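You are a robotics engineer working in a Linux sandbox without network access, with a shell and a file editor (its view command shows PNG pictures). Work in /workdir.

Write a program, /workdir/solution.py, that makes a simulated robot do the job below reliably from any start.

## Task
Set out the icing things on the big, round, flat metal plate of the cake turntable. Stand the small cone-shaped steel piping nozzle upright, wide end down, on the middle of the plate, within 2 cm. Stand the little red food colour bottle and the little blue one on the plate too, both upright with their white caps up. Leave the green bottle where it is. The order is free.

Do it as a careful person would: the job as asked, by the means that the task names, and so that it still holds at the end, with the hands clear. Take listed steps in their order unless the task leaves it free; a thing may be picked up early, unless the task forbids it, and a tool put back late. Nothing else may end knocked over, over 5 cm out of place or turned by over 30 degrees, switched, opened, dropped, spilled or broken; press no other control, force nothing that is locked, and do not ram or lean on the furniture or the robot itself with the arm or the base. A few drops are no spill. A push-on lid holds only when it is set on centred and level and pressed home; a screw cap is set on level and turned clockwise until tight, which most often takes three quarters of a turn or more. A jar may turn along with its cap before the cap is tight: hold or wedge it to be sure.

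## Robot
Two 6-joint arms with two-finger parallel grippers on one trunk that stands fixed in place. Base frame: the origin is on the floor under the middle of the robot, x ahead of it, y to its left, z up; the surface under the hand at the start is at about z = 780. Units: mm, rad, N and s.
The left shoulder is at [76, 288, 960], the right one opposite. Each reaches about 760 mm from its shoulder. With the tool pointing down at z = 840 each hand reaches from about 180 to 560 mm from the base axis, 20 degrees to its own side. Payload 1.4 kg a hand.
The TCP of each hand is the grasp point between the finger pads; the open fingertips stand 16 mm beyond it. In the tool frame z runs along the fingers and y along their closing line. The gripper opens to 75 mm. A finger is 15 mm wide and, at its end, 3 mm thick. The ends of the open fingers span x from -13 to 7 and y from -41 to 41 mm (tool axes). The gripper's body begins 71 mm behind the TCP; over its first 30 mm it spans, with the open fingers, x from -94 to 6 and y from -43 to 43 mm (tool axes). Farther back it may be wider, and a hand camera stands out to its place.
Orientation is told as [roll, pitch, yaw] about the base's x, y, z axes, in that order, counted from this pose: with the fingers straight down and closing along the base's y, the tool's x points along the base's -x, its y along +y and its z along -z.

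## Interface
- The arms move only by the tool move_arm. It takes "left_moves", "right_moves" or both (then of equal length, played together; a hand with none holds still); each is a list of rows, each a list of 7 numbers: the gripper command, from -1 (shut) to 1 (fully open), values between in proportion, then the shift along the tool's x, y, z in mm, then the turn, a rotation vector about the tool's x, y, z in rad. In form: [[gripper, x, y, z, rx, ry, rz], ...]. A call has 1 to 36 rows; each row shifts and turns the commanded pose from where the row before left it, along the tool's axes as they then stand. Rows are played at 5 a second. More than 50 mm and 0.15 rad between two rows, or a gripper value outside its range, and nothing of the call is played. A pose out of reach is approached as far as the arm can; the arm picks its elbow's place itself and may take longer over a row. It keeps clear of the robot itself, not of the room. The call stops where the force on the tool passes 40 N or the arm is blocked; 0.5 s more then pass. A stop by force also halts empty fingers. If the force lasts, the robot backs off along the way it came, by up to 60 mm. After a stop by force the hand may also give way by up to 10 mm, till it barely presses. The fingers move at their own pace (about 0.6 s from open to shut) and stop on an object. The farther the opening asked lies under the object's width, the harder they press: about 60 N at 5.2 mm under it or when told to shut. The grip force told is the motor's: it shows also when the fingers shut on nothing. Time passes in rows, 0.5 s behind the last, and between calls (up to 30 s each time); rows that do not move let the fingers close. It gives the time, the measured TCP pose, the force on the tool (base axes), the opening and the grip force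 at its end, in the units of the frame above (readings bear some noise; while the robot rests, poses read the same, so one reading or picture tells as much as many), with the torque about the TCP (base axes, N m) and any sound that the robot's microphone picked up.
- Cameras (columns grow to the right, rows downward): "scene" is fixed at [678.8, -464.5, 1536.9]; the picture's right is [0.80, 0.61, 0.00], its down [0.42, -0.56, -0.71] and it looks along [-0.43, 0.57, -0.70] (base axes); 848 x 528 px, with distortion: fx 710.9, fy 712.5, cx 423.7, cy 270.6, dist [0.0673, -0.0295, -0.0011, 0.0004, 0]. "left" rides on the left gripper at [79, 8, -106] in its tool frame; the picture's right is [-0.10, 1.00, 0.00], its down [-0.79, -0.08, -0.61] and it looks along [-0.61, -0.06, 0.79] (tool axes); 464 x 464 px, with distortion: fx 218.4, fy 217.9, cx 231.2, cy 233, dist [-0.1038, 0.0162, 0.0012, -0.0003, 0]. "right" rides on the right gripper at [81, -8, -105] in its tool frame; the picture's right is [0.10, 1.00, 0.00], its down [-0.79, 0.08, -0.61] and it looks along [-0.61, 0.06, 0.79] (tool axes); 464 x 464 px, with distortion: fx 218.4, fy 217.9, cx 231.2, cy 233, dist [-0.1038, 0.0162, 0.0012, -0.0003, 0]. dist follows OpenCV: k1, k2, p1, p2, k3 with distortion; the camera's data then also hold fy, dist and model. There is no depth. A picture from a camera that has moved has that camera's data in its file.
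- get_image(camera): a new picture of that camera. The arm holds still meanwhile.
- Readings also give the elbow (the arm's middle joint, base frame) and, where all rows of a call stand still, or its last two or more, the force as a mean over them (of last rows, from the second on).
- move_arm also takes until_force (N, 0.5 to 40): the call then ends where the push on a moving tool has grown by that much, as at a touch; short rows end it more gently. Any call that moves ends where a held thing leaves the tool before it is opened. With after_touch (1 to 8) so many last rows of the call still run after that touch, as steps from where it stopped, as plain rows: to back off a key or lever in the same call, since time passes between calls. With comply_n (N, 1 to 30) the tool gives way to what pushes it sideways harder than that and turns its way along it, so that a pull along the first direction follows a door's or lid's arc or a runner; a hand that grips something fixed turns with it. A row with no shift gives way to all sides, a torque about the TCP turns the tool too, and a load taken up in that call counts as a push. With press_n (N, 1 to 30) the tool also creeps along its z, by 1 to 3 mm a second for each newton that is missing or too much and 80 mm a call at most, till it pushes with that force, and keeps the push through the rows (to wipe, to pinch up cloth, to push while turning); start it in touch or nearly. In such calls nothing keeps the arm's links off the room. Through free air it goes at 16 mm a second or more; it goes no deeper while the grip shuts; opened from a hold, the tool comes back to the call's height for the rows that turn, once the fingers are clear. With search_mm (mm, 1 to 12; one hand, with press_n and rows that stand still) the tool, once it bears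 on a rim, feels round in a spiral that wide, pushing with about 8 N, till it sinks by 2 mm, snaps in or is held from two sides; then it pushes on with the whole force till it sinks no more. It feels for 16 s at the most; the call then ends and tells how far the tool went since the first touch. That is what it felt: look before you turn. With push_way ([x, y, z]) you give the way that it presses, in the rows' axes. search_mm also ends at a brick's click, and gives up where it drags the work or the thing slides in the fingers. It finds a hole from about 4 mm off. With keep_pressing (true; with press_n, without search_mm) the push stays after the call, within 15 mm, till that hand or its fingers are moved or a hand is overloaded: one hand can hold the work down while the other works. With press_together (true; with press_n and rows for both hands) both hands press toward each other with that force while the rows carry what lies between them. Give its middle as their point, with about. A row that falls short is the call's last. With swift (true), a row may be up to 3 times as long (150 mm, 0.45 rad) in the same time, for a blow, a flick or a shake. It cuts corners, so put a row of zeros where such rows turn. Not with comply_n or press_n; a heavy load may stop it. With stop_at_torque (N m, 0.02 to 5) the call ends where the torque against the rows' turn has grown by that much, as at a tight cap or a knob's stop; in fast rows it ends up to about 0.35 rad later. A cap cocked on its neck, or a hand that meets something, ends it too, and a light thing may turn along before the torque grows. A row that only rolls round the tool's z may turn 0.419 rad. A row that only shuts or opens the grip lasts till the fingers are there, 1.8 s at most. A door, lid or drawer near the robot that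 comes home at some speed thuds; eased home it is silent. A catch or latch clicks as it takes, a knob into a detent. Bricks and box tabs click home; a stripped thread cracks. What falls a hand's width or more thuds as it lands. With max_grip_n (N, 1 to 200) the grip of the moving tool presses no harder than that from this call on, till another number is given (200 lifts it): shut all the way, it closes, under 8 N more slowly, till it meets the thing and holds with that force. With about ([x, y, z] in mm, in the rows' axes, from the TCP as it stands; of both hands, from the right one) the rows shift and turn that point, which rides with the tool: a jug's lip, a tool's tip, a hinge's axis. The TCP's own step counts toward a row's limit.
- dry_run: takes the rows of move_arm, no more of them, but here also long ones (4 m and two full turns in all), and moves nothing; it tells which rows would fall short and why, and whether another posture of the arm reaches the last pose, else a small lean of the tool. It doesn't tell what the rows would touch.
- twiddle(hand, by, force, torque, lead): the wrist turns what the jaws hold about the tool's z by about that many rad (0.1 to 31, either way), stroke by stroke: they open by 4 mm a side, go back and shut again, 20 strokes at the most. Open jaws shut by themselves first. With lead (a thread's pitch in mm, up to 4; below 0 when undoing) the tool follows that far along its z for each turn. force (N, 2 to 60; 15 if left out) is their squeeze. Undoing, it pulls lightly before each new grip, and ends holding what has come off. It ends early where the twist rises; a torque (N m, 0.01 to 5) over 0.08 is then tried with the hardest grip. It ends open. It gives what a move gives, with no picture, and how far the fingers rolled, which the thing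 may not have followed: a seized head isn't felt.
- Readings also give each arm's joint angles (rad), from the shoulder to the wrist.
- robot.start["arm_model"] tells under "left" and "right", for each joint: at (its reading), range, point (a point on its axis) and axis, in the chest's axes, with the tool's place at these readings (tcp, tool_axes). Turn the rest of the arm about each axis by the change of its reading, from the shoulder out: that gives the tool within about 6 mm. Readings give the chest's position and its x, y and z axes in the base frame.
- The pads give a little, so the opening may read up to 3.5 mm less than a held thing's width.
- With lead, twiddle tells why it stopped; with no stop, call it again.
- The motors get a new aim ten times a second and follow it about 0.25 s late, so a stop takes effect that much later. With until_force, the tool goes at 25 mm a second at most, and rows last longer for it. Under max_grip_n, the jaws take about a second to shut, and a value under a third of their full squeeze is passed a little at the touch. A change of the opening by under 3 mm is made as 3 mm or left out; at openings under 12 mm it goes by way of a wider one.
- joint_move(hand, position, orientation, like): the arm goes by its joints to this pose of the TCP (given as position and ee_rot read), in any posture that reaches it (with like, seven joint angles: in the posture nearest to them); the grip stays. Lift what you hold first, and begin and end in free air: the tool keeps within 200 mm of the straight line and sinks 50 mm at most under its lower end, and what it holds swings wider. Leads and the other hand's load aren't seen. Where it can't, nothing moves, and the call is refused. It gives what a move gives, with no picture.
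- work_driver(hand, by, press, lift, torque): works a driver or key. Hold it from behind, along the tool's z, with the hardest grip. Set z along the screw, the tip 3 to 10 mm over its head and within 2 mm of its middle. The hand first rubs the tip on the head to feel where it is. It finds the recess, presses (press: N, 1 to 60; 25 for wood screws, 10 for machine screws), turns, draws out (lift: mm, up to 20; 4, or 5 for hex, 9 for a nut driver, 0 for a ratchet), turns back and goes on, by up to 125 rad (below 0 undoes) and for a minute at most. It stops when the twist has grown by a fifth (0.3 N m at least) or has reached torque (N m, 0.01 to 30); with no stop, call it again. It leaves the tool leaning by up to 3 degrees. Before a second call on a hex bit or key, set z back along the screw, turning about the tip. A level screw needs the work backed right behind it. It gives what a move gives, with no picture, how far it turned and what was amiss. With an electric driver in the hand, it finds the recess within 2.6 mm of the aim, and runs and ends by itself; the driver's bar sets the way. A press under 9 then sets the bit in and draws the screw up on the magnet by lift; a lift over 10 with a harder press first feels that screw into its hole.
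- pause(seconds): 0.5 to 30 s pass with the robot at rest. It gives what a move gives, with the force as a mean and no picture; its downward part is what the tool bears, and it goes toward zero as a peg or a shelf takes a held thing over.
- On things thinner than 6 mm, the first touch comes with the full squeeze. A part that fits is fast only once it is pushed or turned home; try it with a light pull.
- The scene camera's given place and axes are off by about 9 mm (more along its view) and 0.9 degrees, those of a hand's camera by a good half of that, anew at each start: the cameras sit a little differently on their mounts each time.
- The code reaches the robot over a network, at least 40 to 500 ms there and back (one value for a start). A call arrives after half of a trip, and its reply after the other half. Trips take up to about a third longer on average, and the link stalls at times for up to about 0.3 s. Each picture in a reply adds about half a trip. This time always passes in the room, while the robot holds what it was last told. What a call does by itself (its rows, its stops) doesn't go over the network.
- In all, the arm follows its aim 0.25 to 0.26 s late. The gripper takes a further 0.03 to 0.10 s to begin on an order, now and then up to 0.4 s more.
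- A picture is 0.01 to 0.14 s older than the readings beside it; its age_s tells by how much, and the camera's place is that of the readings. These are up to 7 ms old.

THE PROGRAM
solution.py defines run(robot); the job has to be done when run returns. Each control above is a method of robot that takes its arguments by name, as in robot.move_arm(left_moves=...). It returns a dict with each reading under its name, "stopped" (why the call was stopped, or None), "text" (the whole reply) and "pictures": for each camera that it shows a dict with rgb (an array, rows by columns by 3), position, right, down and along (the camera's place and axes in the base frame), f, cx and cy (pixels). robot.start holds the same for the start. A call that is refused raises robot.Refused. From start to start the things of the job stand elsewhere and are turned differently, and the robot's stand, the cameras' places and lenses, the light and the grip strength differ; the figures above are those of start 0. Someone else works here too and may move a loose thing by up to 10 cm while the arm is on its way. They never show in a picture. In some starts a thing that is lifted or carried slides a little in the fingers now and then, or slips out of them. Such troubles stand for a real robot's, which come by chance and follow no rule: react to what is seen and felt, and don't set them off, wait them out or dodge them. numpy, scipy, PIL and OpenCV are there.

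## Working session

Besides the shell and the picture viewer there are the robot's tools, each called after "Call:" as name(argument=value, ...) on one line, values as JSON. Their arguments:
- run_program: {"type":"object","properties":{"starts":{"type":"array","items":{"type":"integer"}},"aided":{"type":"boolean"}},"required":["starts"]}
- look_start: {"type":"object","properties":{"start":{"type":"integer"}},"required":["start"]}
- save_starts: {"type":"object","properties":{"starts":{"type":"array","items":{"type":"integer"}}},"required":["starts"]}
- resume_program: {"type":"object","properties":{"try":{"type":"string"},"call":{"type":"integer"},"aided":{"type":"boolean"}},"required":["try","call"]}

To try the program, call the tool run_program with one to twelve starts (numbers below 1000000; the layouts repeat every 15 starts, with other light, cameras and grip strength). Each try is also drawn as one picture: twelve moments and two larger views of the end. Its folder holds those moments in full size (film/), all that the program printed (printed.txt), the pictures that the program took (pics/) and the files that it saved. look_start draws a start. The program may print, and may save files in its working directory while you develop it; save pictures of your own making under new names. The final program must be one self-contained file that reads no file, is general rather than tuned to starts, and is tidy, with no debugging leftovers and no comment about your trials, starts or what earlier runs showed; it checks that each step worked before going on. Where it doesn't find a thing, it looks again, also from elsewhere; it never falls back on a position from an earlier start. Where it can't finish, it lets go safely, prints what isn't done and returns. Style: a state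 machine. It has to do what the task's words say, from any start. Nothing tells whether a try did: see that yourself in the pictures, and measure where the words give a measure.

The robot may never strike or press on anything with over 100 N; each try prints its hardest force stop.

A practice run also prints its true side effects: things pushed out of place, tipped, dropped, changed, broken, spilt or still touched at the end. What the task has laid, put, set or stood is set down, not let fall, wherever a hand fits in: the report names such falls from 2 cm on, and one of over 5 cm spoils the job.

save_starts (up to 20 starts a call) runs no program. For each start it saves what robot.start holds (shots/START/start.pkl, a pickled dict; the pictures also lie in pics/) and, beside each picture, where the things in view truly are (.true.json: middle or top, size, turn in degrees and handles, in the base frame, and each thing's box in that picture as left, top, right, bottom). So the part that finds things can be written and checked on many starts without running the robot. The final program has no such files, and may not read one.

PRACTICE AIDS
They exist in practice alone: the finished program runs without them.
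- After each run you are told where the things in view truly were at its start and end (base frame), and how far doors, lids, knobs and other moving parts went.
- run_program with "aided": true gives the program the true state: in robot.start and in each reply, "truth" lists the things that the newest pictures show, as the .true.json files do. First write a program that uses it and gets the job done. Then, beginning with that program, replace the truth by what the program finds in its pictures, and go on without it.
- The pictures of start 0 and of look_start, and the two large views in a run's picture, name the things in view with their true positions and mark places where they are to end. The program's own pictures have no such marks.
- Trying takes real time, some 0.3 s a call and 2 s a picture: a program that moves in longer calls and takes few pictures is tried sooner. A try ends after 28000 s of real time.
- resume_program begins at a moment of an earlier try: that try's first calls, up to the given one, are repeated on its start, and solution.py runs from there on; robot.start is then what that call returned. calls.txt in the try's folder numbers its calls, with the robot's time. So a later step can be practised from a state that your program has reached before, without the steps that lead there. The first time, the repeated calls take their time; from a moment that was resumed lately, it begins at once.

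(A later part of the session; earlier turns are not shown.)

```bash
cd /workdir && ls && cat build.sh && wc -l src/*.py && cat src/p2.py
```

```text
base.py
build.sh
calib.pkl
calib0.py
calib1.py
col0.py
crops.py
dev.py
fing0.py
fing1.py
lg.sh
over.py
pics
prog.py
replay.py
resid.py
runs
sheet.py
shots
show.py
smoke.py
solution.py
src
src_v1
src_v2
start0
t_aims.py
t_body.py
t_col.py
t_col2.py
t_creep.py
t_dry.py
t_hole.py
t_hole2.py
t_init.py
t_lie.py
t_lie2.py
t_lieplan.py
t_moves.py
t_opts.py
t_opts2.py
t_plan.py
t_plan2.py
t_plan3.py
t_sink.py
t_sync.py
t_vis0.py
v
vis0.py
#!/bin/bash
cd /workdir
cat src/p1.py src/p2.py src/p3.py src/p4.py > prog.py 2>/dev/null
cp prog.py solution.py
if [ -n "$1" ]; then cat src/$1 >> solution.py; echo "$2" >> solution.py; fi
    20 src/collect.py
    96 src/devlog.py
    25 src/dry.py
    11 src/exp1.py
    26 src/fric.py
   304 src/p1.py
   718 src/p2.py
   417 src/p3.py
   476 src/p4.py
    59 src/topple.py
  2152 total
# ---------------------------------------------------------------- pictures

def camera_pose(picture):
    axes = np.stack([picture["right"], picture["down"], picture["along"]], axis=1)
    return Pose(picture["position"], Rotation.from_matrix(axes).as_matrix())


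def colour_distance(a, b):
    """Between logarithms of colours. Brightness counts little, since shadows change it."""
    brightness = np.mean(a - b, axis=-1, keepdims=True)
    return length(a - b - 0.7 * brightness)


class View:
    """A picture with its lens, its edge directions and its colours."""

    def __init__(self, name, picture, reading):
        self.name, self.read_camera = name, camera_pose(picture)
        self.hand, self.reading = name if name in SIDES else None, reading
        if self.hand:
            self.q, self.gap = read_joints(reading, name), reading[name + "_finger_gap"]
            self.from_read_tool = tool_pose(name, self.q).inverse() @ self.read_camera
        self.focal = np.array([picture["f"], picture.get("fy", picture["f"])])
        self.centre = np.array([picture["cx"], picture["cy"]])
        self.dist = np.array(picture.get("dist", np.zeros(5)), float)

        self.rgb = cv2.GaussianBlur(np.asarray(picture["rgb"], np.float32), (0, 0), 0.7)
        self.size = np.array(self.rgb.shape[1::-1])
        self.free = np.ones(self.rgb.shape[:2], np.uint8)   # 0 where the hand hides the view
        self.light = np.log(self.rgb.mean(axis=2) + 10)

        self.log = log = np.log(self.rgb + 20)
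        du, dv = cv2.Sobel(log, cv2.CV_32F, 1, 0) / 8, cv2.Sobel(log, cv2.CV_32F, 0, 1) / 8
        uu, vv, uv = (cv2.GaussianBlur(dot(a, b), (0, 0), 0.7)
                      for a, b in ((du, du), (dv, dv), (du, dv)))
        energy = uu + vv + 0.025 ** 2
        self.edge_cos, self.edge_sin = (uu - vv) / energy, 2 * uv / energy

        red, green, blue = np.moveaxis(np.log(self.rgb + 8), 2, 0)
        warm, cool = red - green, blue - green
        self.colours = {"red": (warm > 0.75) & (red > 3.9),
                        "blue": (warm < 0) & (cool > -0.25) & (cool - warm > 0.1),
                        "green": (warm < 0) & (cool < -0.4)}

    def project(self, points):
        """Pixels of points that are given in the camera's axes."""
        flat = np.clip(points[..., :2] / np.maximum(points[..., 2:], 1e-3), -2, 2)
        x, y = flat[..., 0], flat[..., 1]
        k1, k2, p1, p2, k3 = self.dist
        r2 = x * x + y * y
        scale = 1 + r2 * (k1 + r2 * (k2 + r2 * k3))
        bent = np.stack([x * scale + 2 * p1 * x * y + p2 * (r2 + 2 * x * x),
                         y * scale + 2 * p2 * x * y + p1 * (r2 + 2 * y * y)], axis=-1)
        return bent * self.focal + self.centre

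    def rays(self, pixels):
        """Directions of pixels in the camera's axes."""
        flat = ((np.asarray(pixels, float) - self.centre) / self.focal).reshape(-1, 1, 2)
        flat = cv2.undistortPoints(flat, np.eye(3), self.dist).reshape(-1, 2)
        return np.c_[flat, np.ones(len(flat))]

    def sample(self, image, pixels):
        index = np.clip(np.rint(pixels), 0, self.size - 1).astype(int)
        return image[index[..., 1], index[..., 0]]

    def shows(self, pixels):
        inside = np.all((pixels > 2) & (pixels < self.size - 3), axis=-1)
        return inside & (self.sample(self.free, pixels) > 0)

    def mask_balls(self, camera, centres, radii, margin):
        centres = camera.inverse()(centres)
        for centre, pixel, radius in zip(centres, self.project(centres), radii):
            if centre[2] > 0.4 * length(centre):
                size = (radius + margin) * self.focal[0] / centre[2]
                cv2.circle(self.free, (int(pixel[0]), int(pixel[1])), int(size), 0, -1)

    def agreement(self, pixels, normals):
        """From 1 where the picture has an edge with this normal to -1 where one crosses it."""
        nu, nv = normals[..., 0], normals[..., 1]
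        return (self.sample(self.edge_cos, pixels) * (nu * nu - nv * nv)
                + self.sample(self.edge_sin, pixels) * 2 * nu * nv)

    def contrast(self, outline):
        """From 0 to 1, how clearly what lies in an outline stands out from a plain ground."""
        if len(outline.pixels) < 8:
            return 0
        middle = outline.pixels.mean(axis=0)
        spokes = outline.pixels - middle
        outward = outline.normals * np.sign(dot(spokes, outline.normals))[:, None]
        around = outline.pixels + outward * (2.5 + 0.15 * length(spokes).mean())
        around = self.sample(self.log, around[self.shows(around)])
        within = self.sample(self.log, middle + np.r_[0.4 * spokes, 0.75 * spokes])
        if len(around) < 8:
            return 0
        ground = np.median(around, axis=0)
        within, around = (np.minimum(colour_distance(colours, ground) / 0.2, 1).mean()
                          for colours in (within, around))
        return within - around

    def nearest_edges(self, pixels, normals, reach):
        """The best edge along each normal, and how far to trust it."""
        steps = np.arange(-reach - 1, reach + 1.1, 0.5)
        line = (pixels[:, None] + steps[:, None] * normals[:, None]).astype(np.float32)
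        shades = cv2.remap(self.rgb, line[..., 0], line[..., 1], cv2.INTER_LINEAR,
                           borderMode=cv2.BORDER_REPLICATE)
        slope = length(shades[:, 2:] - shades[:, :-2])
        before, at, after, steps = slope[:, :-2], slope[:, 1:-1], slope[:, 2:], steps[2:-2]
        merit = (((at >= before) & (at >= after)) * np.sqrt(np.minimum(at, 30))
                 * np.exp(-0.5 * (steps / reach) ** 2))
        best = merit.argmax(axis=1)
        before, at, after, merit = (a[np.arange(len(best)), best]
                                    for a in (before, at, after, merit))
        offset = steps[best] + 0.25 * np.clip(
            (before - after) / (before - 2 * at + after - 1e-6), -1, 1)
        return pixels + offset[:, None] * normals, np.minimum(at / 8, 1) * (merit > 0)


def silhouette(profile, eye, count):
    """Points and tangents round a convex round part, as seen from the eye, in its own axes."""
    points = np.concatenate([radius * ring(48) + height * UP for radius, height in profile])
    along = points.mean(axis=0) - eye
    across = np.linalg.svd(along[None])[2][1:]
    depths = np.maximum((points - eye) @ along / length(along), 1)
    flat = (points - eye) @ across.T / depths[:, None]
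    hull = cv2.convexHull(np.float32(1000 * flat), returnPoints=False)[:, 0]
    hull = np.append(hull, hull[0])
    way = np.r_[0, np.cumsum(length(np.diff(flat[hull], axis=0)))]

    def at(shares):
        return np.stack([np.interp(shares % 1 * way[-1], way, axis) for axis in points[hull].T], 1)

    shares = np.arange(count) / count
    return at(shares), at(shares + 0.005) - at(shares - 0.005)


def nozzle_outline(eye):
    """The more it is seen from above, the more its wall mirrors the floor and its hole counts."""
    tip = NOZZLE.height * UP
    slant = math.acos((eye - tip)[2] / length(eye - tip))
    out = ring(max(0, round(60 * (1 - slant / 0.7))))
    points, tangents = silhouette(NOZZLE.profiles[0], eye, 36)
    return np.r_[points, tip + NOZZLE_HOLE * out], np.r_[tangents, np.cross(UP, out)]


def bottle_outline(eye):
    body, cap = BOTTLE.profiles
    (low, low_way), (high, high_way) = silhouette(body, eye, 34), silhouette(cap, eye, 16)
    neck = cap[0][1]
    keep = np.r_[low[:, 2] < neck - 2, high[:, 2] > neck + 2]
    return np.r_[low, high][keep], np.r_[low_way, high_way][keep]


def turntable_outline(eye):
    """The plate's two rims and the near side of the foot, from the axis at z = 0."""
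    out = ring(72)
    tangents = np.cross(UP, out)
    near = out @ eye > PLATE_RADIUS + 20
    circles = [(PLATE_RADIUS, PLATE_Z, near | (eye[2] > PLATE_Z + 15)),
               (PLATE_RADIUS, PLATE_UNDERSIDE_Z, near & (np.arange(72) % 2 == 0)),
               (FOOT_RADIUS, TABLE_Z, near & (np.arange(72) % 2 == 0))]
    return (np.concatenate([radius * out[keep] + z * UP for radius, z, keep in circles]),
            np.concatenate([tangents[keep] for _, _, keep in circles]))


def fingers_outline(gap):
    points, tangents = [], []
    for side in (1, -1):
        corners = on_finger(FINGER_OUTLINE, side, gap)
        for start, end in zip(corners, corners[1:]):
            count = math.ceil(length(end - start) / 6)
            points += [start + (k + 0.5) / count * (end - start) for k in range(count)]
            tangents += [end - start] * count
    return np.array(points), np.array(tangents)


def hand_parts(gap):
    """Corners of convex parts that cover the hand, in tool axes."""
    sections = [grid((edge, 6), (0, thickness), (z,)) for z, edge, thickness in FINGER_SECTIONS]
    return ([on_finger(np.r_[lower, upper], side, gap)
             for lower, upper in zip(sections, sections[1:]) for side in (1, -1)]
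            + [grid((-94, 7), (-46, 46), (-101, -57)), grid((-74, -14), (-30, 30), (-150, -100))])


# ---------------------------------------------------------------- what is where

TURNTABLE, FINGERS = "turntable", "fingers"
JOINT_SLOTS = {"left": slice(0, 6), "right": slice(6, 12)}
CAMERA_SLOTS = {"left": slice(12, 18), "right": slice(18, 24), "scene": slice(24, 30)}
PLATE_SLOT = slice(30, 32)
JOINT_ERRORS = (0.012, 0.018, 0.016, 0.035, 0.025, 0.045)
JOINT_DRIFT = (0.004, 0.004, 0.004, 0.006, 0.006, 0.006)
HAND_CAMERA_ERRORS = (3, 3, 7, 0.006, 0.006, 0.006)
SCENE_CAMERA_ERRORS = (6, 6, 13, 0.011, 0.011, 0.011)
TRACK_SCORE, FIND_SCORE = 0.4, 0.45
FARTHEST_MOVE = 130
SEEING_RANGE = 450      # of a hand's camera, for the nozzle
WORK_AREA = (np.array([200.0, -520.0]), np.array([900.0, 520.0]))
SEARCH_HEIGHT = 12
SEARCH_OFFSETS = grid(np.arange(-330, 331, 30), np.arange(-420, 421, 30),
                      np.array([TABLE_Z - PLATE_Z, 0]) + SEARCH_HEIGHT)


@dataclass
class Fit:
    """An outline laid on a picture, and the filter's state if it is accepted."""
    score: float
    x: np.ndarray
    P: np.ndarray


@dataclass
class Outline:
    """The points of an item's outline that a view shows, in the item's own axes."""
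    points: np.ndarray
    pixels: np.ndarray
    normals: np.ndarray
    share: float        # of the whole outline


class World:
    """Keeps track of the things, and of the errors of the joints and the cameras."""

    def __init__(self, start):
        self.nozzle = Thing("piping nozzle", NOZZLE, None, slice(32, 35))
        self.red = Thing("red bottle", BOTTLE, "red", slice(35, 38))
        self.blue = Thing("blue bottle", BOTTLE, "blue", slice(38, 41))
        self.green = Thing("green bottle", BOTTLE, "green", slice(41, 44))
        self.things = [self.red, self.blue, self.green, self.nozzle]
        self.plate_known = False
        self.x = np.zeros(44)
        self.P = np.diag(np.square(np.r_[JOINT_ERRORS * 2, HAND_CAMERA_ERRORS * 2,
                                         SCENE_CAMERA_ERRORS, np.ones(14)]))
        self.mounts = {hand: read_pose(start, hand).inverse() @ camera_pose(start["pictures"][hand])
                       for hand in SIDES}
        self.last_q = {hand: read_joints(start, hand) for hand in SIDES}
        self.finger_fits = dict.fromkeys(SIDES, 0)
        self.unseen = np.ones(len(SEARCH_OFFSETS))  # how far each spot has escaped the cameras
        self.shunned = []                           # tool poses at which something went wrong
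        self.phantoms = []                          # spots of finds that a second look disproved

    # ---- poses

    @property
    def plate(self):
        """The middle of the plate's top."""
        return np.r_[self.x[PLATE_SLOT], PLATE_Z]

    def joint_errors(self, hand):
        return self.x[JOINT_SLOTS[hand]]

    def joints(self, hand, reading):
        """The true joint angles at a reading."""
        return read_joints(reading, hand) + self.joint_errors(hand)

    def pose_of(self, thing, x=None):
        """The pose of a thing's base; in tool axes while it is held."""
        a, b, angle = (self.x if x is None else x)[thing.slot]
        if thing.posture == "held":
            return Pose((a, 0, b), rot_y(angle))
        if thing.posture == "lying":
            return thing.shape.lying_pose(np.array([a, b, thing.floor]), angle)
        return Pose((a, b, thing.floor))

    def middle_of(self, thing):
        return self.pose_of(thing)(thing.shape.height / 2 * UP)

    def balls_of(self, thing):
        return thing.shape.balls_at(self.pose_of(thing))

    def resting(self):
        return [thing for thing in self.things if thing.posture in ("standing", "lying")]

    def camera(self, view, x):
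        """Where the camera of a view truly was, and its tool, if it rides on one."""
        error = x[CAMERA_SLOTS[view.name]]
        error = Pose(error[:3], rot_x(error[3]) @ rot_y(error[4]) @ rot_z(error[5]))
        if not view.hand:
            return view.read_camera @ error, None
        seat = tool_pose(view.hand, view.q + x[JOINT_SLOTS[view.hand]]) @ view.from_read_tool
        return seat @ error, seat @ self.mounts[view.hand].inverse()

    def _frames(self, view, item, x):
        """The poses of an item and of the camera that sees it."""
        camera, tool = self.camera(view, x)
        if item is FINGERS:
            return tool, camera
        if item is TURNTABLE:
            return Pose(np.r_[x[PLATE_SLOT], 0]), camera
        pose = self.pose_of(item, x)
        return (tool @ pose if item.posture == "held" else pose), camera

    def _pixels(self, view, item, points, x):
        pose, camera = self._frames(view, item, x)
        return view.project((camera.inverse() @ pose)(points))

    # ---- the filter

    def _with(self, slot, values, spread):
        """The filter's state with the numbers of one slot set afresh."""
        x, P = self.x.copy(), self.P.copy()
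        x[slot], P[slot, :], P[:, slot] = values, 0, 0
        P[slot, slot] = np.diag(np.square(spread))
        return x, P

    def put(self, thing, pose, floor):
        """Note that a thing was stood down at this pose."""
        thing.posture, thing.floor, thing.hand = "standing", floor, None
< truncated lines 374-498 >
...h(view, item, prior, P)
        for reach in (4, 3, 2, 2):
            outline = self._outline(view, item, x)
            if len(outline.points) < 10:
                return Fit(0, prior, P)
            edges, trust = view.nearest_edges(outline.pixels, outline.normals, reach)
            misses = dot(edges - outline.pixels, outline.normals)
            slopes = self._slopes(view, item, outline.points, x)
            H = np.einsum("nc,nci->ni", outline.normals, slopes)
            weights = trust / (1 + (2.5 * misses / reach) ** 2) / (0.5 ** 2 * max(1, len(H) / 20))
            gain = P @ H.T @ np.linalg.inv(H @ P @ H.T + np.diag(1 / (weights + 1e-6)))
            x = prior + gain @ (misses + H @ (x - prior))
        after = P - gain @ H @ P
        return Fit(self._score(view, item, x), x, (after + after.T) / 2)

    def _score(self, view, item, x):
        """How well the picture bears out that the item is where the state has it, up to 1."""
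        outline = self._outline(view, item, x)
        if len(outline.points) < 10:
            return 0
        score = view.agreement(outline.pixels, outline.normals).mean()
        if item is FINGERS or item is TURNTABLE:
            return score
        return score * self._likeness(view, item, x)

    def _likeness(self, view, thing, x):
        """Whether a bottle has its colour, though not on its cap, and the nozzle has none."""
        pose, camera = self._frames(view, thing, x)
        facing = heading(azimuth(pose.inverse()(camera.p)))

        def share(masks, heights, radius):
            points = np.array(heights)[:, None] * UP + radius * facing
            pixels = self._pixels(view, thing, points, x)
            if thing.posture != "held":
                pixels = pixels[view.shows(pixels) & ~self.hidden(thing, pose(points), camera.p)]
            return max(view.sample(mask, pixels).mean() for mask in masks) if len(pixels) else 0

        if thing.colour:
            mask = [view.colours[thing.colour]]
            return (min(1, 1.6 * share(mask, (4, 8, 33, 36, 39, 42), 10))
                    * (1 - share(mask, (60, 64, 68), 0)))
        return 1 - share(view.colours.values(), (6, 12, 18, 24), 0)

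    def _distinctness(self, view, thing, x):
        """The nozzle has no colour to tell it by: standing, its open tip must be dark,
        and lying, it must stand out from the ground."""
        if thing.colour:
            return 1
        if thing.posture == "lying":
            return np.clip(0.3 + 1.4 * view.contrast(self._outline(view, thing, x)), 0, 1)
        tip = 0.9 * ring(8) + (NOZZLE.height - 0.5) * UP
        wall = 5.5 * ring(8) + 24 * UP
        tip, wall = (view.sample(view.light, self._pixels(view, thing, points, x))
                     for points in (tip, wall))
        return min(1, 0.4 + np.median(wall) - tip.min())

    # ---- taking in a picture

    def update(self, view):
        """Take in a picture, and tell which things it showed."""
        if view.hand:
            self._update_hand(view)
        self._mask_arms(view)
        seen = set()
        for thing in self.things:
            if thing.posture == "held":
                if thing.hand == view.hand and self._track_held(view, thing):
                    seen.add(thing)
                self._mask_held(view, thing)
        self._update_plate(view)
        if not self.plate_known:
            return seen
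        seen |= {thing for thing in self.resting() if self._track(view, thing)}
        for thing in self.things:
            if thing not in seen and thing.posture != "held":
                missed = self._should_show(view, thing)
                if self._find(view, thing, anywhere=missed or not thing.sightings):
                    seen.add(thing)
                elif missed:
                    self.doubt(thing)
        for thing in seen:
            thing.sightings += 1
            if thing.sightings > 1 and thing.posture != "held":
                thing.last_place = self.pose_of(thing).p
        self._update_unseen(view)
        return seen

    def _update_unseen(self, view):
        camera, spots = self.camera(view, self.x)[0], self.plate + SEARCH_OFFSETS
        ahead = camera.inverse()(spots)
        self.unseen[(ahead[:, 2] > 0.7 * length(ahead)) & (length(ahead) < SEEING_RANGE - 50)
                    & view.shows(view.project(ahead)) & ~self.hidden(None, spots, camera.p)] *= 0.15

    def _update_hand(self, view):
        """The joints' errors change with the posture; the fingers tell how the camera sits."""
        hand, slot = view.hand, JOINT_SLOTS[view.hand]
        travel = min(length(view.q - self.last_q[hand]), 1.5)
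        self.P[slot, slot] += np.diag(np.square(JOINT_DRIFT)) * (0.1 + travel)
        self.last_q[hand] = view.q
        if self.finger_fits[hand] < 3 and view.gap > 70:
            self.finger_fits[hand] += self._take(self._fit(view, FINGERS, self.x, self.P), 0.5)

    def _mask_arms(self, view):
        camera, _ = self.camera(view, self.x)
        for hand in SIDES:
            gap = view.reading[hand + "_finger_gap"]
            if hand == view.hand:
                for part in hand_parts(gap):
                    corners = np.int32(np.rint(self._pixels(view, FINGERS, part, self.x)))
                    cv2.fillConvexPoly(view.free, cv2.convexHull(corners), 0)
            else:
                balls = arm_balls(hand, self.joints(hand, view.reading), gap)
                view.mask_balls(camera, *balls, margin=8)
        view.free = cv2.erode(view.free, np.ones((5, 5), np.uint8))

    def _mask_held(self, view, thing):
        tool = tool_pose(thing.hand, self.joints(thing.hand, view.reading))
        balls = thing.shape.balls_at(tool @ self.pose_of(thing))
        view.mask_balls(self.camera(view, self.x)[0], *balls, margin=4)

    def _update_plate(self, view):
        if self.plate_known:
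            self._take(self._fit(view, TURNTABLE, self.x, self.P), 0.5)
        else:
            self.plate_known = self._take(self._find_plate(view), 0.5)

    def _take(self, fit, least):
        """Accept a fit if it scores more than this, and tell whether it did."""
        if fit.score > least:
            self._accept(fit)
        return bool(fit.score > least)

    def _track(self, view, thing):
        """Look for a thing where it is thought to be."""
        if self._outline(view, thing, self.x).share < 0.4:
            return False
        fit = self._fit(view, thing, self.x, self.P)
        if thing.posture == "lying" and thing.sightings < 2:
            fit.score *= self._distinctness(view, thing, fit.x)
        return self._take(fit, TRACK_SCORE)

    def _track_held(self, view, thing):
        """Look for a held thing where it sat, and then ever further from there."""
        best = self._fit(view, thing, self.x, self.P)
        for looseness in (1, 2.5):
            if looseness == 1 or best.score < 0.5:
                slid = self._fit(view, thing, self.x, self._loosened(thing, looseness))
                best = slid if slid.score > best.score + 0.12 else best
        return self._take(best, TRACK_SCORE)

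    def _loosened(self, thing, looseness=1):
        """The filter's spread if a held thing has slid, or has swung round the pads."""
        pose = self.pose_of(thing)
        along, arm = pose.R[:, 2], pose.p - PAD
        ways = np.array([(6 * along[0], 6 * along[2], 0), (1.5 * along[2], -1.5 * along[0], 0),
                         (0.15 * arm[2], -0.15 * arm[0], 0.15)])
        P = self.P.copy()
        P[thing.slot, thing.slot] += looseness ** 2 * ways.T @ ways
        return P

    def _should_show(self, view, thing):
        """Whether a picture must have shown a thing, if it is where it is thought to be."""
        if thing.posture is None or not view.hand:
            return False
        pose, camera = self._frames(view, thing, self.x)
        return length(pose.p - camera.p) < 380 and self._outline(view, thing, self.x).share > 0.75

    def _find(self, view, thing, anywhere):
        """Look for a thing all over a picture, or as far as someone may have moved it."""
        before, place = (thing.posture, thing.floor), self.x[thing.slot][:2]
        postures = ("standing", "lying") if thing.may_lie and anywhere else ("standing",)
        best, least = None, FIND_SCORE if anywhere else FIND_SCORE + 0.15
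        for thing.posture, thing.floor in itertools.product(postures, (TABLE_Z, PLATE_Z)):
            finder = self._find_lying if thing.posture == "lying" else self._find_standing
            for fit in finder(view, thing):
                moved = length(fit.x[thing.slot][:2] - place)
                score = (fit.score * self._distinctness(view, thing, fit.x)
                         - self._surprise(thing, fit.x))
                if (score > least and (anywhere or 15 < moved < FARTHEST_MOVE)
                        and self._is_credible(view, thing, fit.x)):
                    best, least = (thing.posture, thing.floor, fit), score
        thing.posture, thing.floor = best[:2] if best else before
        if best:
            thing.sightings = 0
            self._accept(best[2])
        return bool(best)

    def _surprise(self, thing, x):
        """What is taken off the score of a find for being in an unlikely place."""
        middle = self.pose_of(thing, x)(thing.shape.height / 2 * UP)
        way = 0 if thing.colour else length((middle - self.expected_place(thing))[:2])
        return (max(0, way - 150) / 1200
                + 0.12 * sum(length(middle - phantom) < 25 for phantom in self.phantoms))

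    def _is_credible(self, view, thing, x):
        """Whether enough of a thing shows, and it doesn't lie within something else."""
        centres, radii = thing.shape.balls_at(self.pose_of(thing, x))
        for other in self.resting():
            if other is not thing and other.sightings > 1:
                if np.min(cdist(self.balls_of(other)[0], centres) - radii) < 5:
                    return False
        least = 0.88 if thing.posture == "lying" and not thing.colour else 0.5
        return (self.may_rest_at(centres.mean(axis=0), thing.floor)
                and self._outline(view, thing, x).share > least)

    def _find_plate(self, view):
        camera, _ = self.camera(view, self.x)
        xs, ys = (np.arange(low + 100, high - 100, 4) for low, high in zip(*WORK_AREA))
        spots = grid(xs, ys, (PLATE_Z,))
        rim = spots[:, None] + PLATE_RADIUS * ring(40)
        pixels = view.project(camera.inverse()(rim))
        way = np.roll(pixels, 1, axis=1) - np.roll(pixels, -1, axis=1)
        normals = way[..., ::-1] * (1, -1) / (length(way)[..., None] + 1e-9)
        scores = (view.agreement(pixels, normals) * view.shows(pixels)).mean(axis=1)
        fits = []
        for _ in range(3):
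            spot = spots[scores.argmax()]
            scores[length(spots - spot) < 40] = -1
            fit = self._fit(view, TURNTABLE, *self._with(PLATE_SLOT, spot[:2], (20, 20)))
            if self._outline(view, TURNTABLE, fit.x).share > 0.4:
                fits.append(fit)
        return max(fits, key=lambda fit: fit.score, default=Fit(0, self.x, self.P))

    def _blobs(self, view, thing):
        """Pixels that may show a thing, the likeliest first: a bottle's colour,
        the dark hole of the standing nozzle, the steel of the lying one."""
        if thing.colour:
            mask = cv2.morphologyEx(np.uint8(view.colours[thing.colour]) * view.free,
                                    cv2.MORPH_CLOSE, np.ones((3, 3), np.uint8))
            _, _, stats, middles = cv2.connectedComponentsWithStats(mask)
            areas = stats[1:, cv2.CC_STAT_AREA]
            return middles[1:][np.argsort(-areas)][:np.sum(areas > 15)]
        if thing.posture == "standing":
            kernel = cv2.getStructuringElement(cv2.MORPH_ELLIPSE, (11, 11))
            odd, blur = cv2.morphologyEx(view.light, cv2.MORPH_BLACKHAT, kernel), 1
        else:
            ground = np.log(cv2.medianBlur(np.uint8(view.rgb), 45) + np.float32(20))
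            odd, blur = np.minimum(colour_distance(view.log, ground), 0.5), 3
        odd = cv2.GaussianBlur(odd, (0, 0), blur) * view.free
        peaks = (odd == cv2.dilate(odd, np.ones((4 * blur + 3,) * 2))) & (odd > 0.15)
        rows, columns = np.nonzero(peaks)
        return np.c_[columns, rows][np.argsort(-odd[rows, columns])]

    def may_rest_at(self, spot, floor):
        radius = length(spot[:2] - self.x[PLATE_SLOT])
        if floor == PLATE_Z:
            return radius < PLATE_RADIUS
        return (FOOT_RADIUS < radius < 480 and np.all(spot[:2] > WORK_AREA[0])
                and np.all(spot[:2] < WORK_AREA[1]))

    def _spots(self, view, thing, height):
        """Where the blobs lie if they are this high over the floor, and how far off that is."""
        camera, blobs = self.camera(view, self.x)[0], self._blobs(view, thing)
        if not len(blobs) or camera.p[2] < thing.floor + height:
            return []
        rays = view.rays(blobs) @ camera.R.T
        rays = rays[rays[:, 2] < -0.05]
        spots = camera.p + rays * (thing.floor + height - camera.p[2]) / rays[:, 2:]
        return [(spot[:2], length(spot - camera.p))
                for spot in spots if self.may_rest_at(spot, thing.floor)]

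    def _find_standing(self, view, thing):
        height, spread = (28, 10) if thing.colour else (thing.shape.height, 3)
        for spot, distance in self._spots(view, thing, height)[:25]:
            spreads = np.array([spread, spread, 1]) * max(1, distance / 900)
            yield self._fit(view, thing, *self._with(thing.slot, (*spot, 0), spreads))

    def _find_lying(self, view, thing):
        """Try all azimuths on a grid round each blob, and fit the best of these."""
        farthest, most = (1500, 3) if thing.colour else (SEEING_RANGE, 30)
        spots = [spot for spot, distance in self._spots(view, thing, 12) if distance < farthest]
        shifts = grid(*[np.arange(-21, 22, 2.5)] * 2)
        guesses, x = [], self.x.copy()
        for spot, angle in itertools.product(spots[:most], np.arange(24) * np.pi / 12):
            x[thing.slot] = (*(spot - 20 * heading(angle)[:2]), angle)
            outline = self._outline(view, thing, x)
            if outline.share > (0.4 if thing.colour else 0.7):
                slopes = self._slopes(view, thing, outline.points, x, [thing.slot])
                pixels = outline.pixels + np.einsum(
                    "nci,si->snc", slopes[..., thing.slot][..., :2], shifts)
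                scores = (view.agreement(pixels, outline.normals) * view.shows(pixels)).mean(axis=1)
                x[thing.slot][:2] += shifts[scores.argmax()]
                looks = self._likeness(view, thing, x) * self._distinctness(view, thing, x)
                guesses.append((scores.max() * looks, *x[thing.slot]))
        for _, *guess in sorted(guesses, reverse=True)[:6]:
            yield self._fit(view, thing, *self._with(thing.slot, guess, (3, 3, 0.12)))
```

```bash
cd /workdir && sed -n 295,430p src/p2.py
```

```text
    # ---- the filter

    def _with(self, slot, values, spread):
        """The filter's state with the numbers of one slot set afresh."""
        x, P = self.x.copy(), self.P.copy()
        x[slot], P[slot, :], P[:, slot] = values, 0, 0
        P[slot, slot] = np.diag(np.square(spread))
        return x, P

    def put(self, thing, pose, floor):
        """Note that a thing was stood down at this pose."""
        thing.posture, thing.floor, thing.hand = "standing", floor, None
        thing.sightings, thing.last_place, thing.dropped = 1, pose.p, False
        self.x, self.P = self._with(thing.slot, (pose.p[0], pose.p[1], 0), (4, 4, 1))

    def hold(self, thing, hand, tool):
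        """Note that the hand has shut on a thing, with its tool at this pose."""
        held = tool.inverse() @ self.pose_of(thing)
        thing.posture, thing.hand = "held", hand
        angle = math.atan2(held.R[0, 2], held.R[2, 2])
        self.x, self.P = self._with(thing.slot, (held.p[0], held.p[2], angle), (1, 1, 0.02))

    def feel(self, thing, gap):
        """The fingers have closed further: a held thing has slid to where it is this wide."""
        pose = self.pose_of(thing)
        slide = thing.shape.height_at(gap) - pose.inverse()(TIP_CORNERS)[:, 2].min()
        self.P = self._loosened(thing)
        self.x[thing.slot][:2] = pose.backed_off(max(slide, 0)).p[::2]

    def lose(self, thing, last_place):
        """Note that it isn't known where a thing is."""
        thing.posture, thing.hand, thing.sightings, thing.last_place = None, None, 0, last_place
        self.unseen[:] = 1

    def doubt(self, thing):
        """A picture has failed to show a thing; the second time, it counts as lost."""
        if thing.sightings:
            thing.sightings = 0
        elif thing.posture and length(self.pose_of(thing).p - self.expected_place(thing)) < 20:
            self.lose(thing, thing.last_place)
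        elif thing.posture:
            self.phantoms.append(self.middle_of(thing))
            thing.posture = None

    def expected_place(self, thing):
        """Where a thing was last known to be, or else on the robot's side of the turntable."""
        return self.plate - (60, 0, 0) if thing.last_place is None else thing.last_place

    def likeliest_spot(self, thing):
        """Where a lost thing is best looked for next. Each call tells of another spot."""
        spots, near = self.plate + SEARCH_OFFSETS, self.expected_place(thing)
        chances = (self.unseen * np.exp(-length((spots - near)[:, :2]) / 100)
                   * [self.may_rest_at(spot, spot[2] - SEARCH_HEIGHT) for spot in spots])
        best = np.argmax(chances * (np.exp(-cdist(spots, spots) / 50) @ chances))
        self.unseen[length(spots - spots[best]) < 50] *= 0.3
        return spots[best]

    def _accept(self, fit):
        self.x, self.P = fit.x, fit.P

    def hidden(self, item, points, eye):
        """Which points the turntable or another thing hides from the eye."""
        sight = eye - points
        hidden = np.zeros(len(points), bool)
        if self.plate_known:
            for radius, low, high in TURNTABLE_DISCS[:1 if item is TURNTABLE else None]:
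                shares = (np.linspace(low, high, 5)[:, None] - points[:, 2]) / (sight[:, 2] + 1e-9)
                over = length((points + shares[..., None] * sight)[..., :2] - self.x[PLATE_SLOT])
                hidden |= np.any((shares > 0.02) & (shares < 1) & (over < radius + 2), axis=0)
        for other in self.resting():
            if other is not item:
                centres, radii = self.balls_of(other)
                offsets = centres[:, None] - points
                share = dot(offsets, sight) / dot(sight, sight)
                missed = length(offsets - share[..., None] * sight)
                hidden |= np.any((share > 0) & (share < 1) & (missed < radii[:, None]), axis=0)
        return hidden

    def _outline(self, view, item, x):
        pose, camera = self._frames(view, item, x)
        eye = pose.inverse()(camera.p)
        if item is FINGERS:
            points, tangents = fingers_outline(view.gap)
        elif item is TURNTABLE:
            points, tangents = turntable_outline(eye)
        else:
            points, tangents = bottle_outline(eye) if item.colour else nozzle_outline(eye)
        into_camera = camera.inverse() @ pose
        pixels = view.project(into_camera(points))
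        way = view.project(into_camera(points + 0.01 * tangents)) - pixels
        normals = way[:, ::-1] * (1, -1) / (length(way)[:, None] + 1e-12)
        keep = np.ones(len(points), bool)
        if item is not FINGERS:
            keep = view.shows(pixels) & (into_camera(points)[:, 2] > 40)
            if item is TURNTABLE or item.posture != "held":
                keep &= ~self.hidden(item, pose(points), camera.p)
            else:
                x, y, _ = self.pose_of(item, x)(points).T
                keep |= (x > 4) | (np.abs(y) < view.gap / 2 - 1)
        return Outline(points[keep], pixels[keep], normals[keep], keep.mean() if len(keep) else 0)

    def _slopes(self, view, item, points, x, slots=None):
        """How the pixels of the points move with each number of the filter."""
        if not slots:
            slots = [CAMERA_SLOTS[view.name]] + ([JOINT_SLOTS[view.hand]] if view.hand else [])
            if item is not FINGERS:
                slots.append(PLATE_SLOT if item is TURNTABLE else item.slot)
        pixels = self._pixels(view, item, points, x)
        slopes = np.zeros((len(points), 2, len(x)))
        for index in np.r_[tuple(slots)]:
            nudged = x.copy()
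            nudged[index] += 1e-4
            slopes[..., index] = (self._pixels(view, item, points, nudged) - pixels) / 1e-4
        return slopes

    def _search(self, view, item, x, P):
        """The state, among the likely ones, that lays the item's outline best on edges."""
        outline = self._outline(view, item, x)
        if len(outline.points) < 8:
            return x
        slopes = self._slopes(view, item, outline.points, x)
        root = np.linalg.cholesky(P + 1e-12 * np.eye(len(x)))
        across = np.einsum("nc,nci->ni", outline.normals, slopes) @ root
        _, sizes, modes = np.linalg.svd(across, full_matrices=False)
        sizes = sizes[:4] / math.sqrt(len(across))
        counts = np.minimum(np.round(3 * sizes / 0.9), (16, 16, 5, 2)).astype(int)
        sigmas = grid(*(np.linspace(-3, 3, 2 * n + 1) * (n > 0) for n in counts))
        sigmas = sigmas[length(sigmas) < 3.6]
        changes = sigmas @ (root @ modes[:4].T).T
        pixels = outline.pixels + np.tensordot(changes, slopes, axes=(1, 2))
        scores = (view.agreement(pixels, outline.normals)
                  * (item is FINGERS or view.shows(pixels))).mean(axis=1)
        return x + changes[np.argmax(scores - 0.005 * dot(sigmas, sigmas))]

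    def _fit(self, view, item, prior, P):
```

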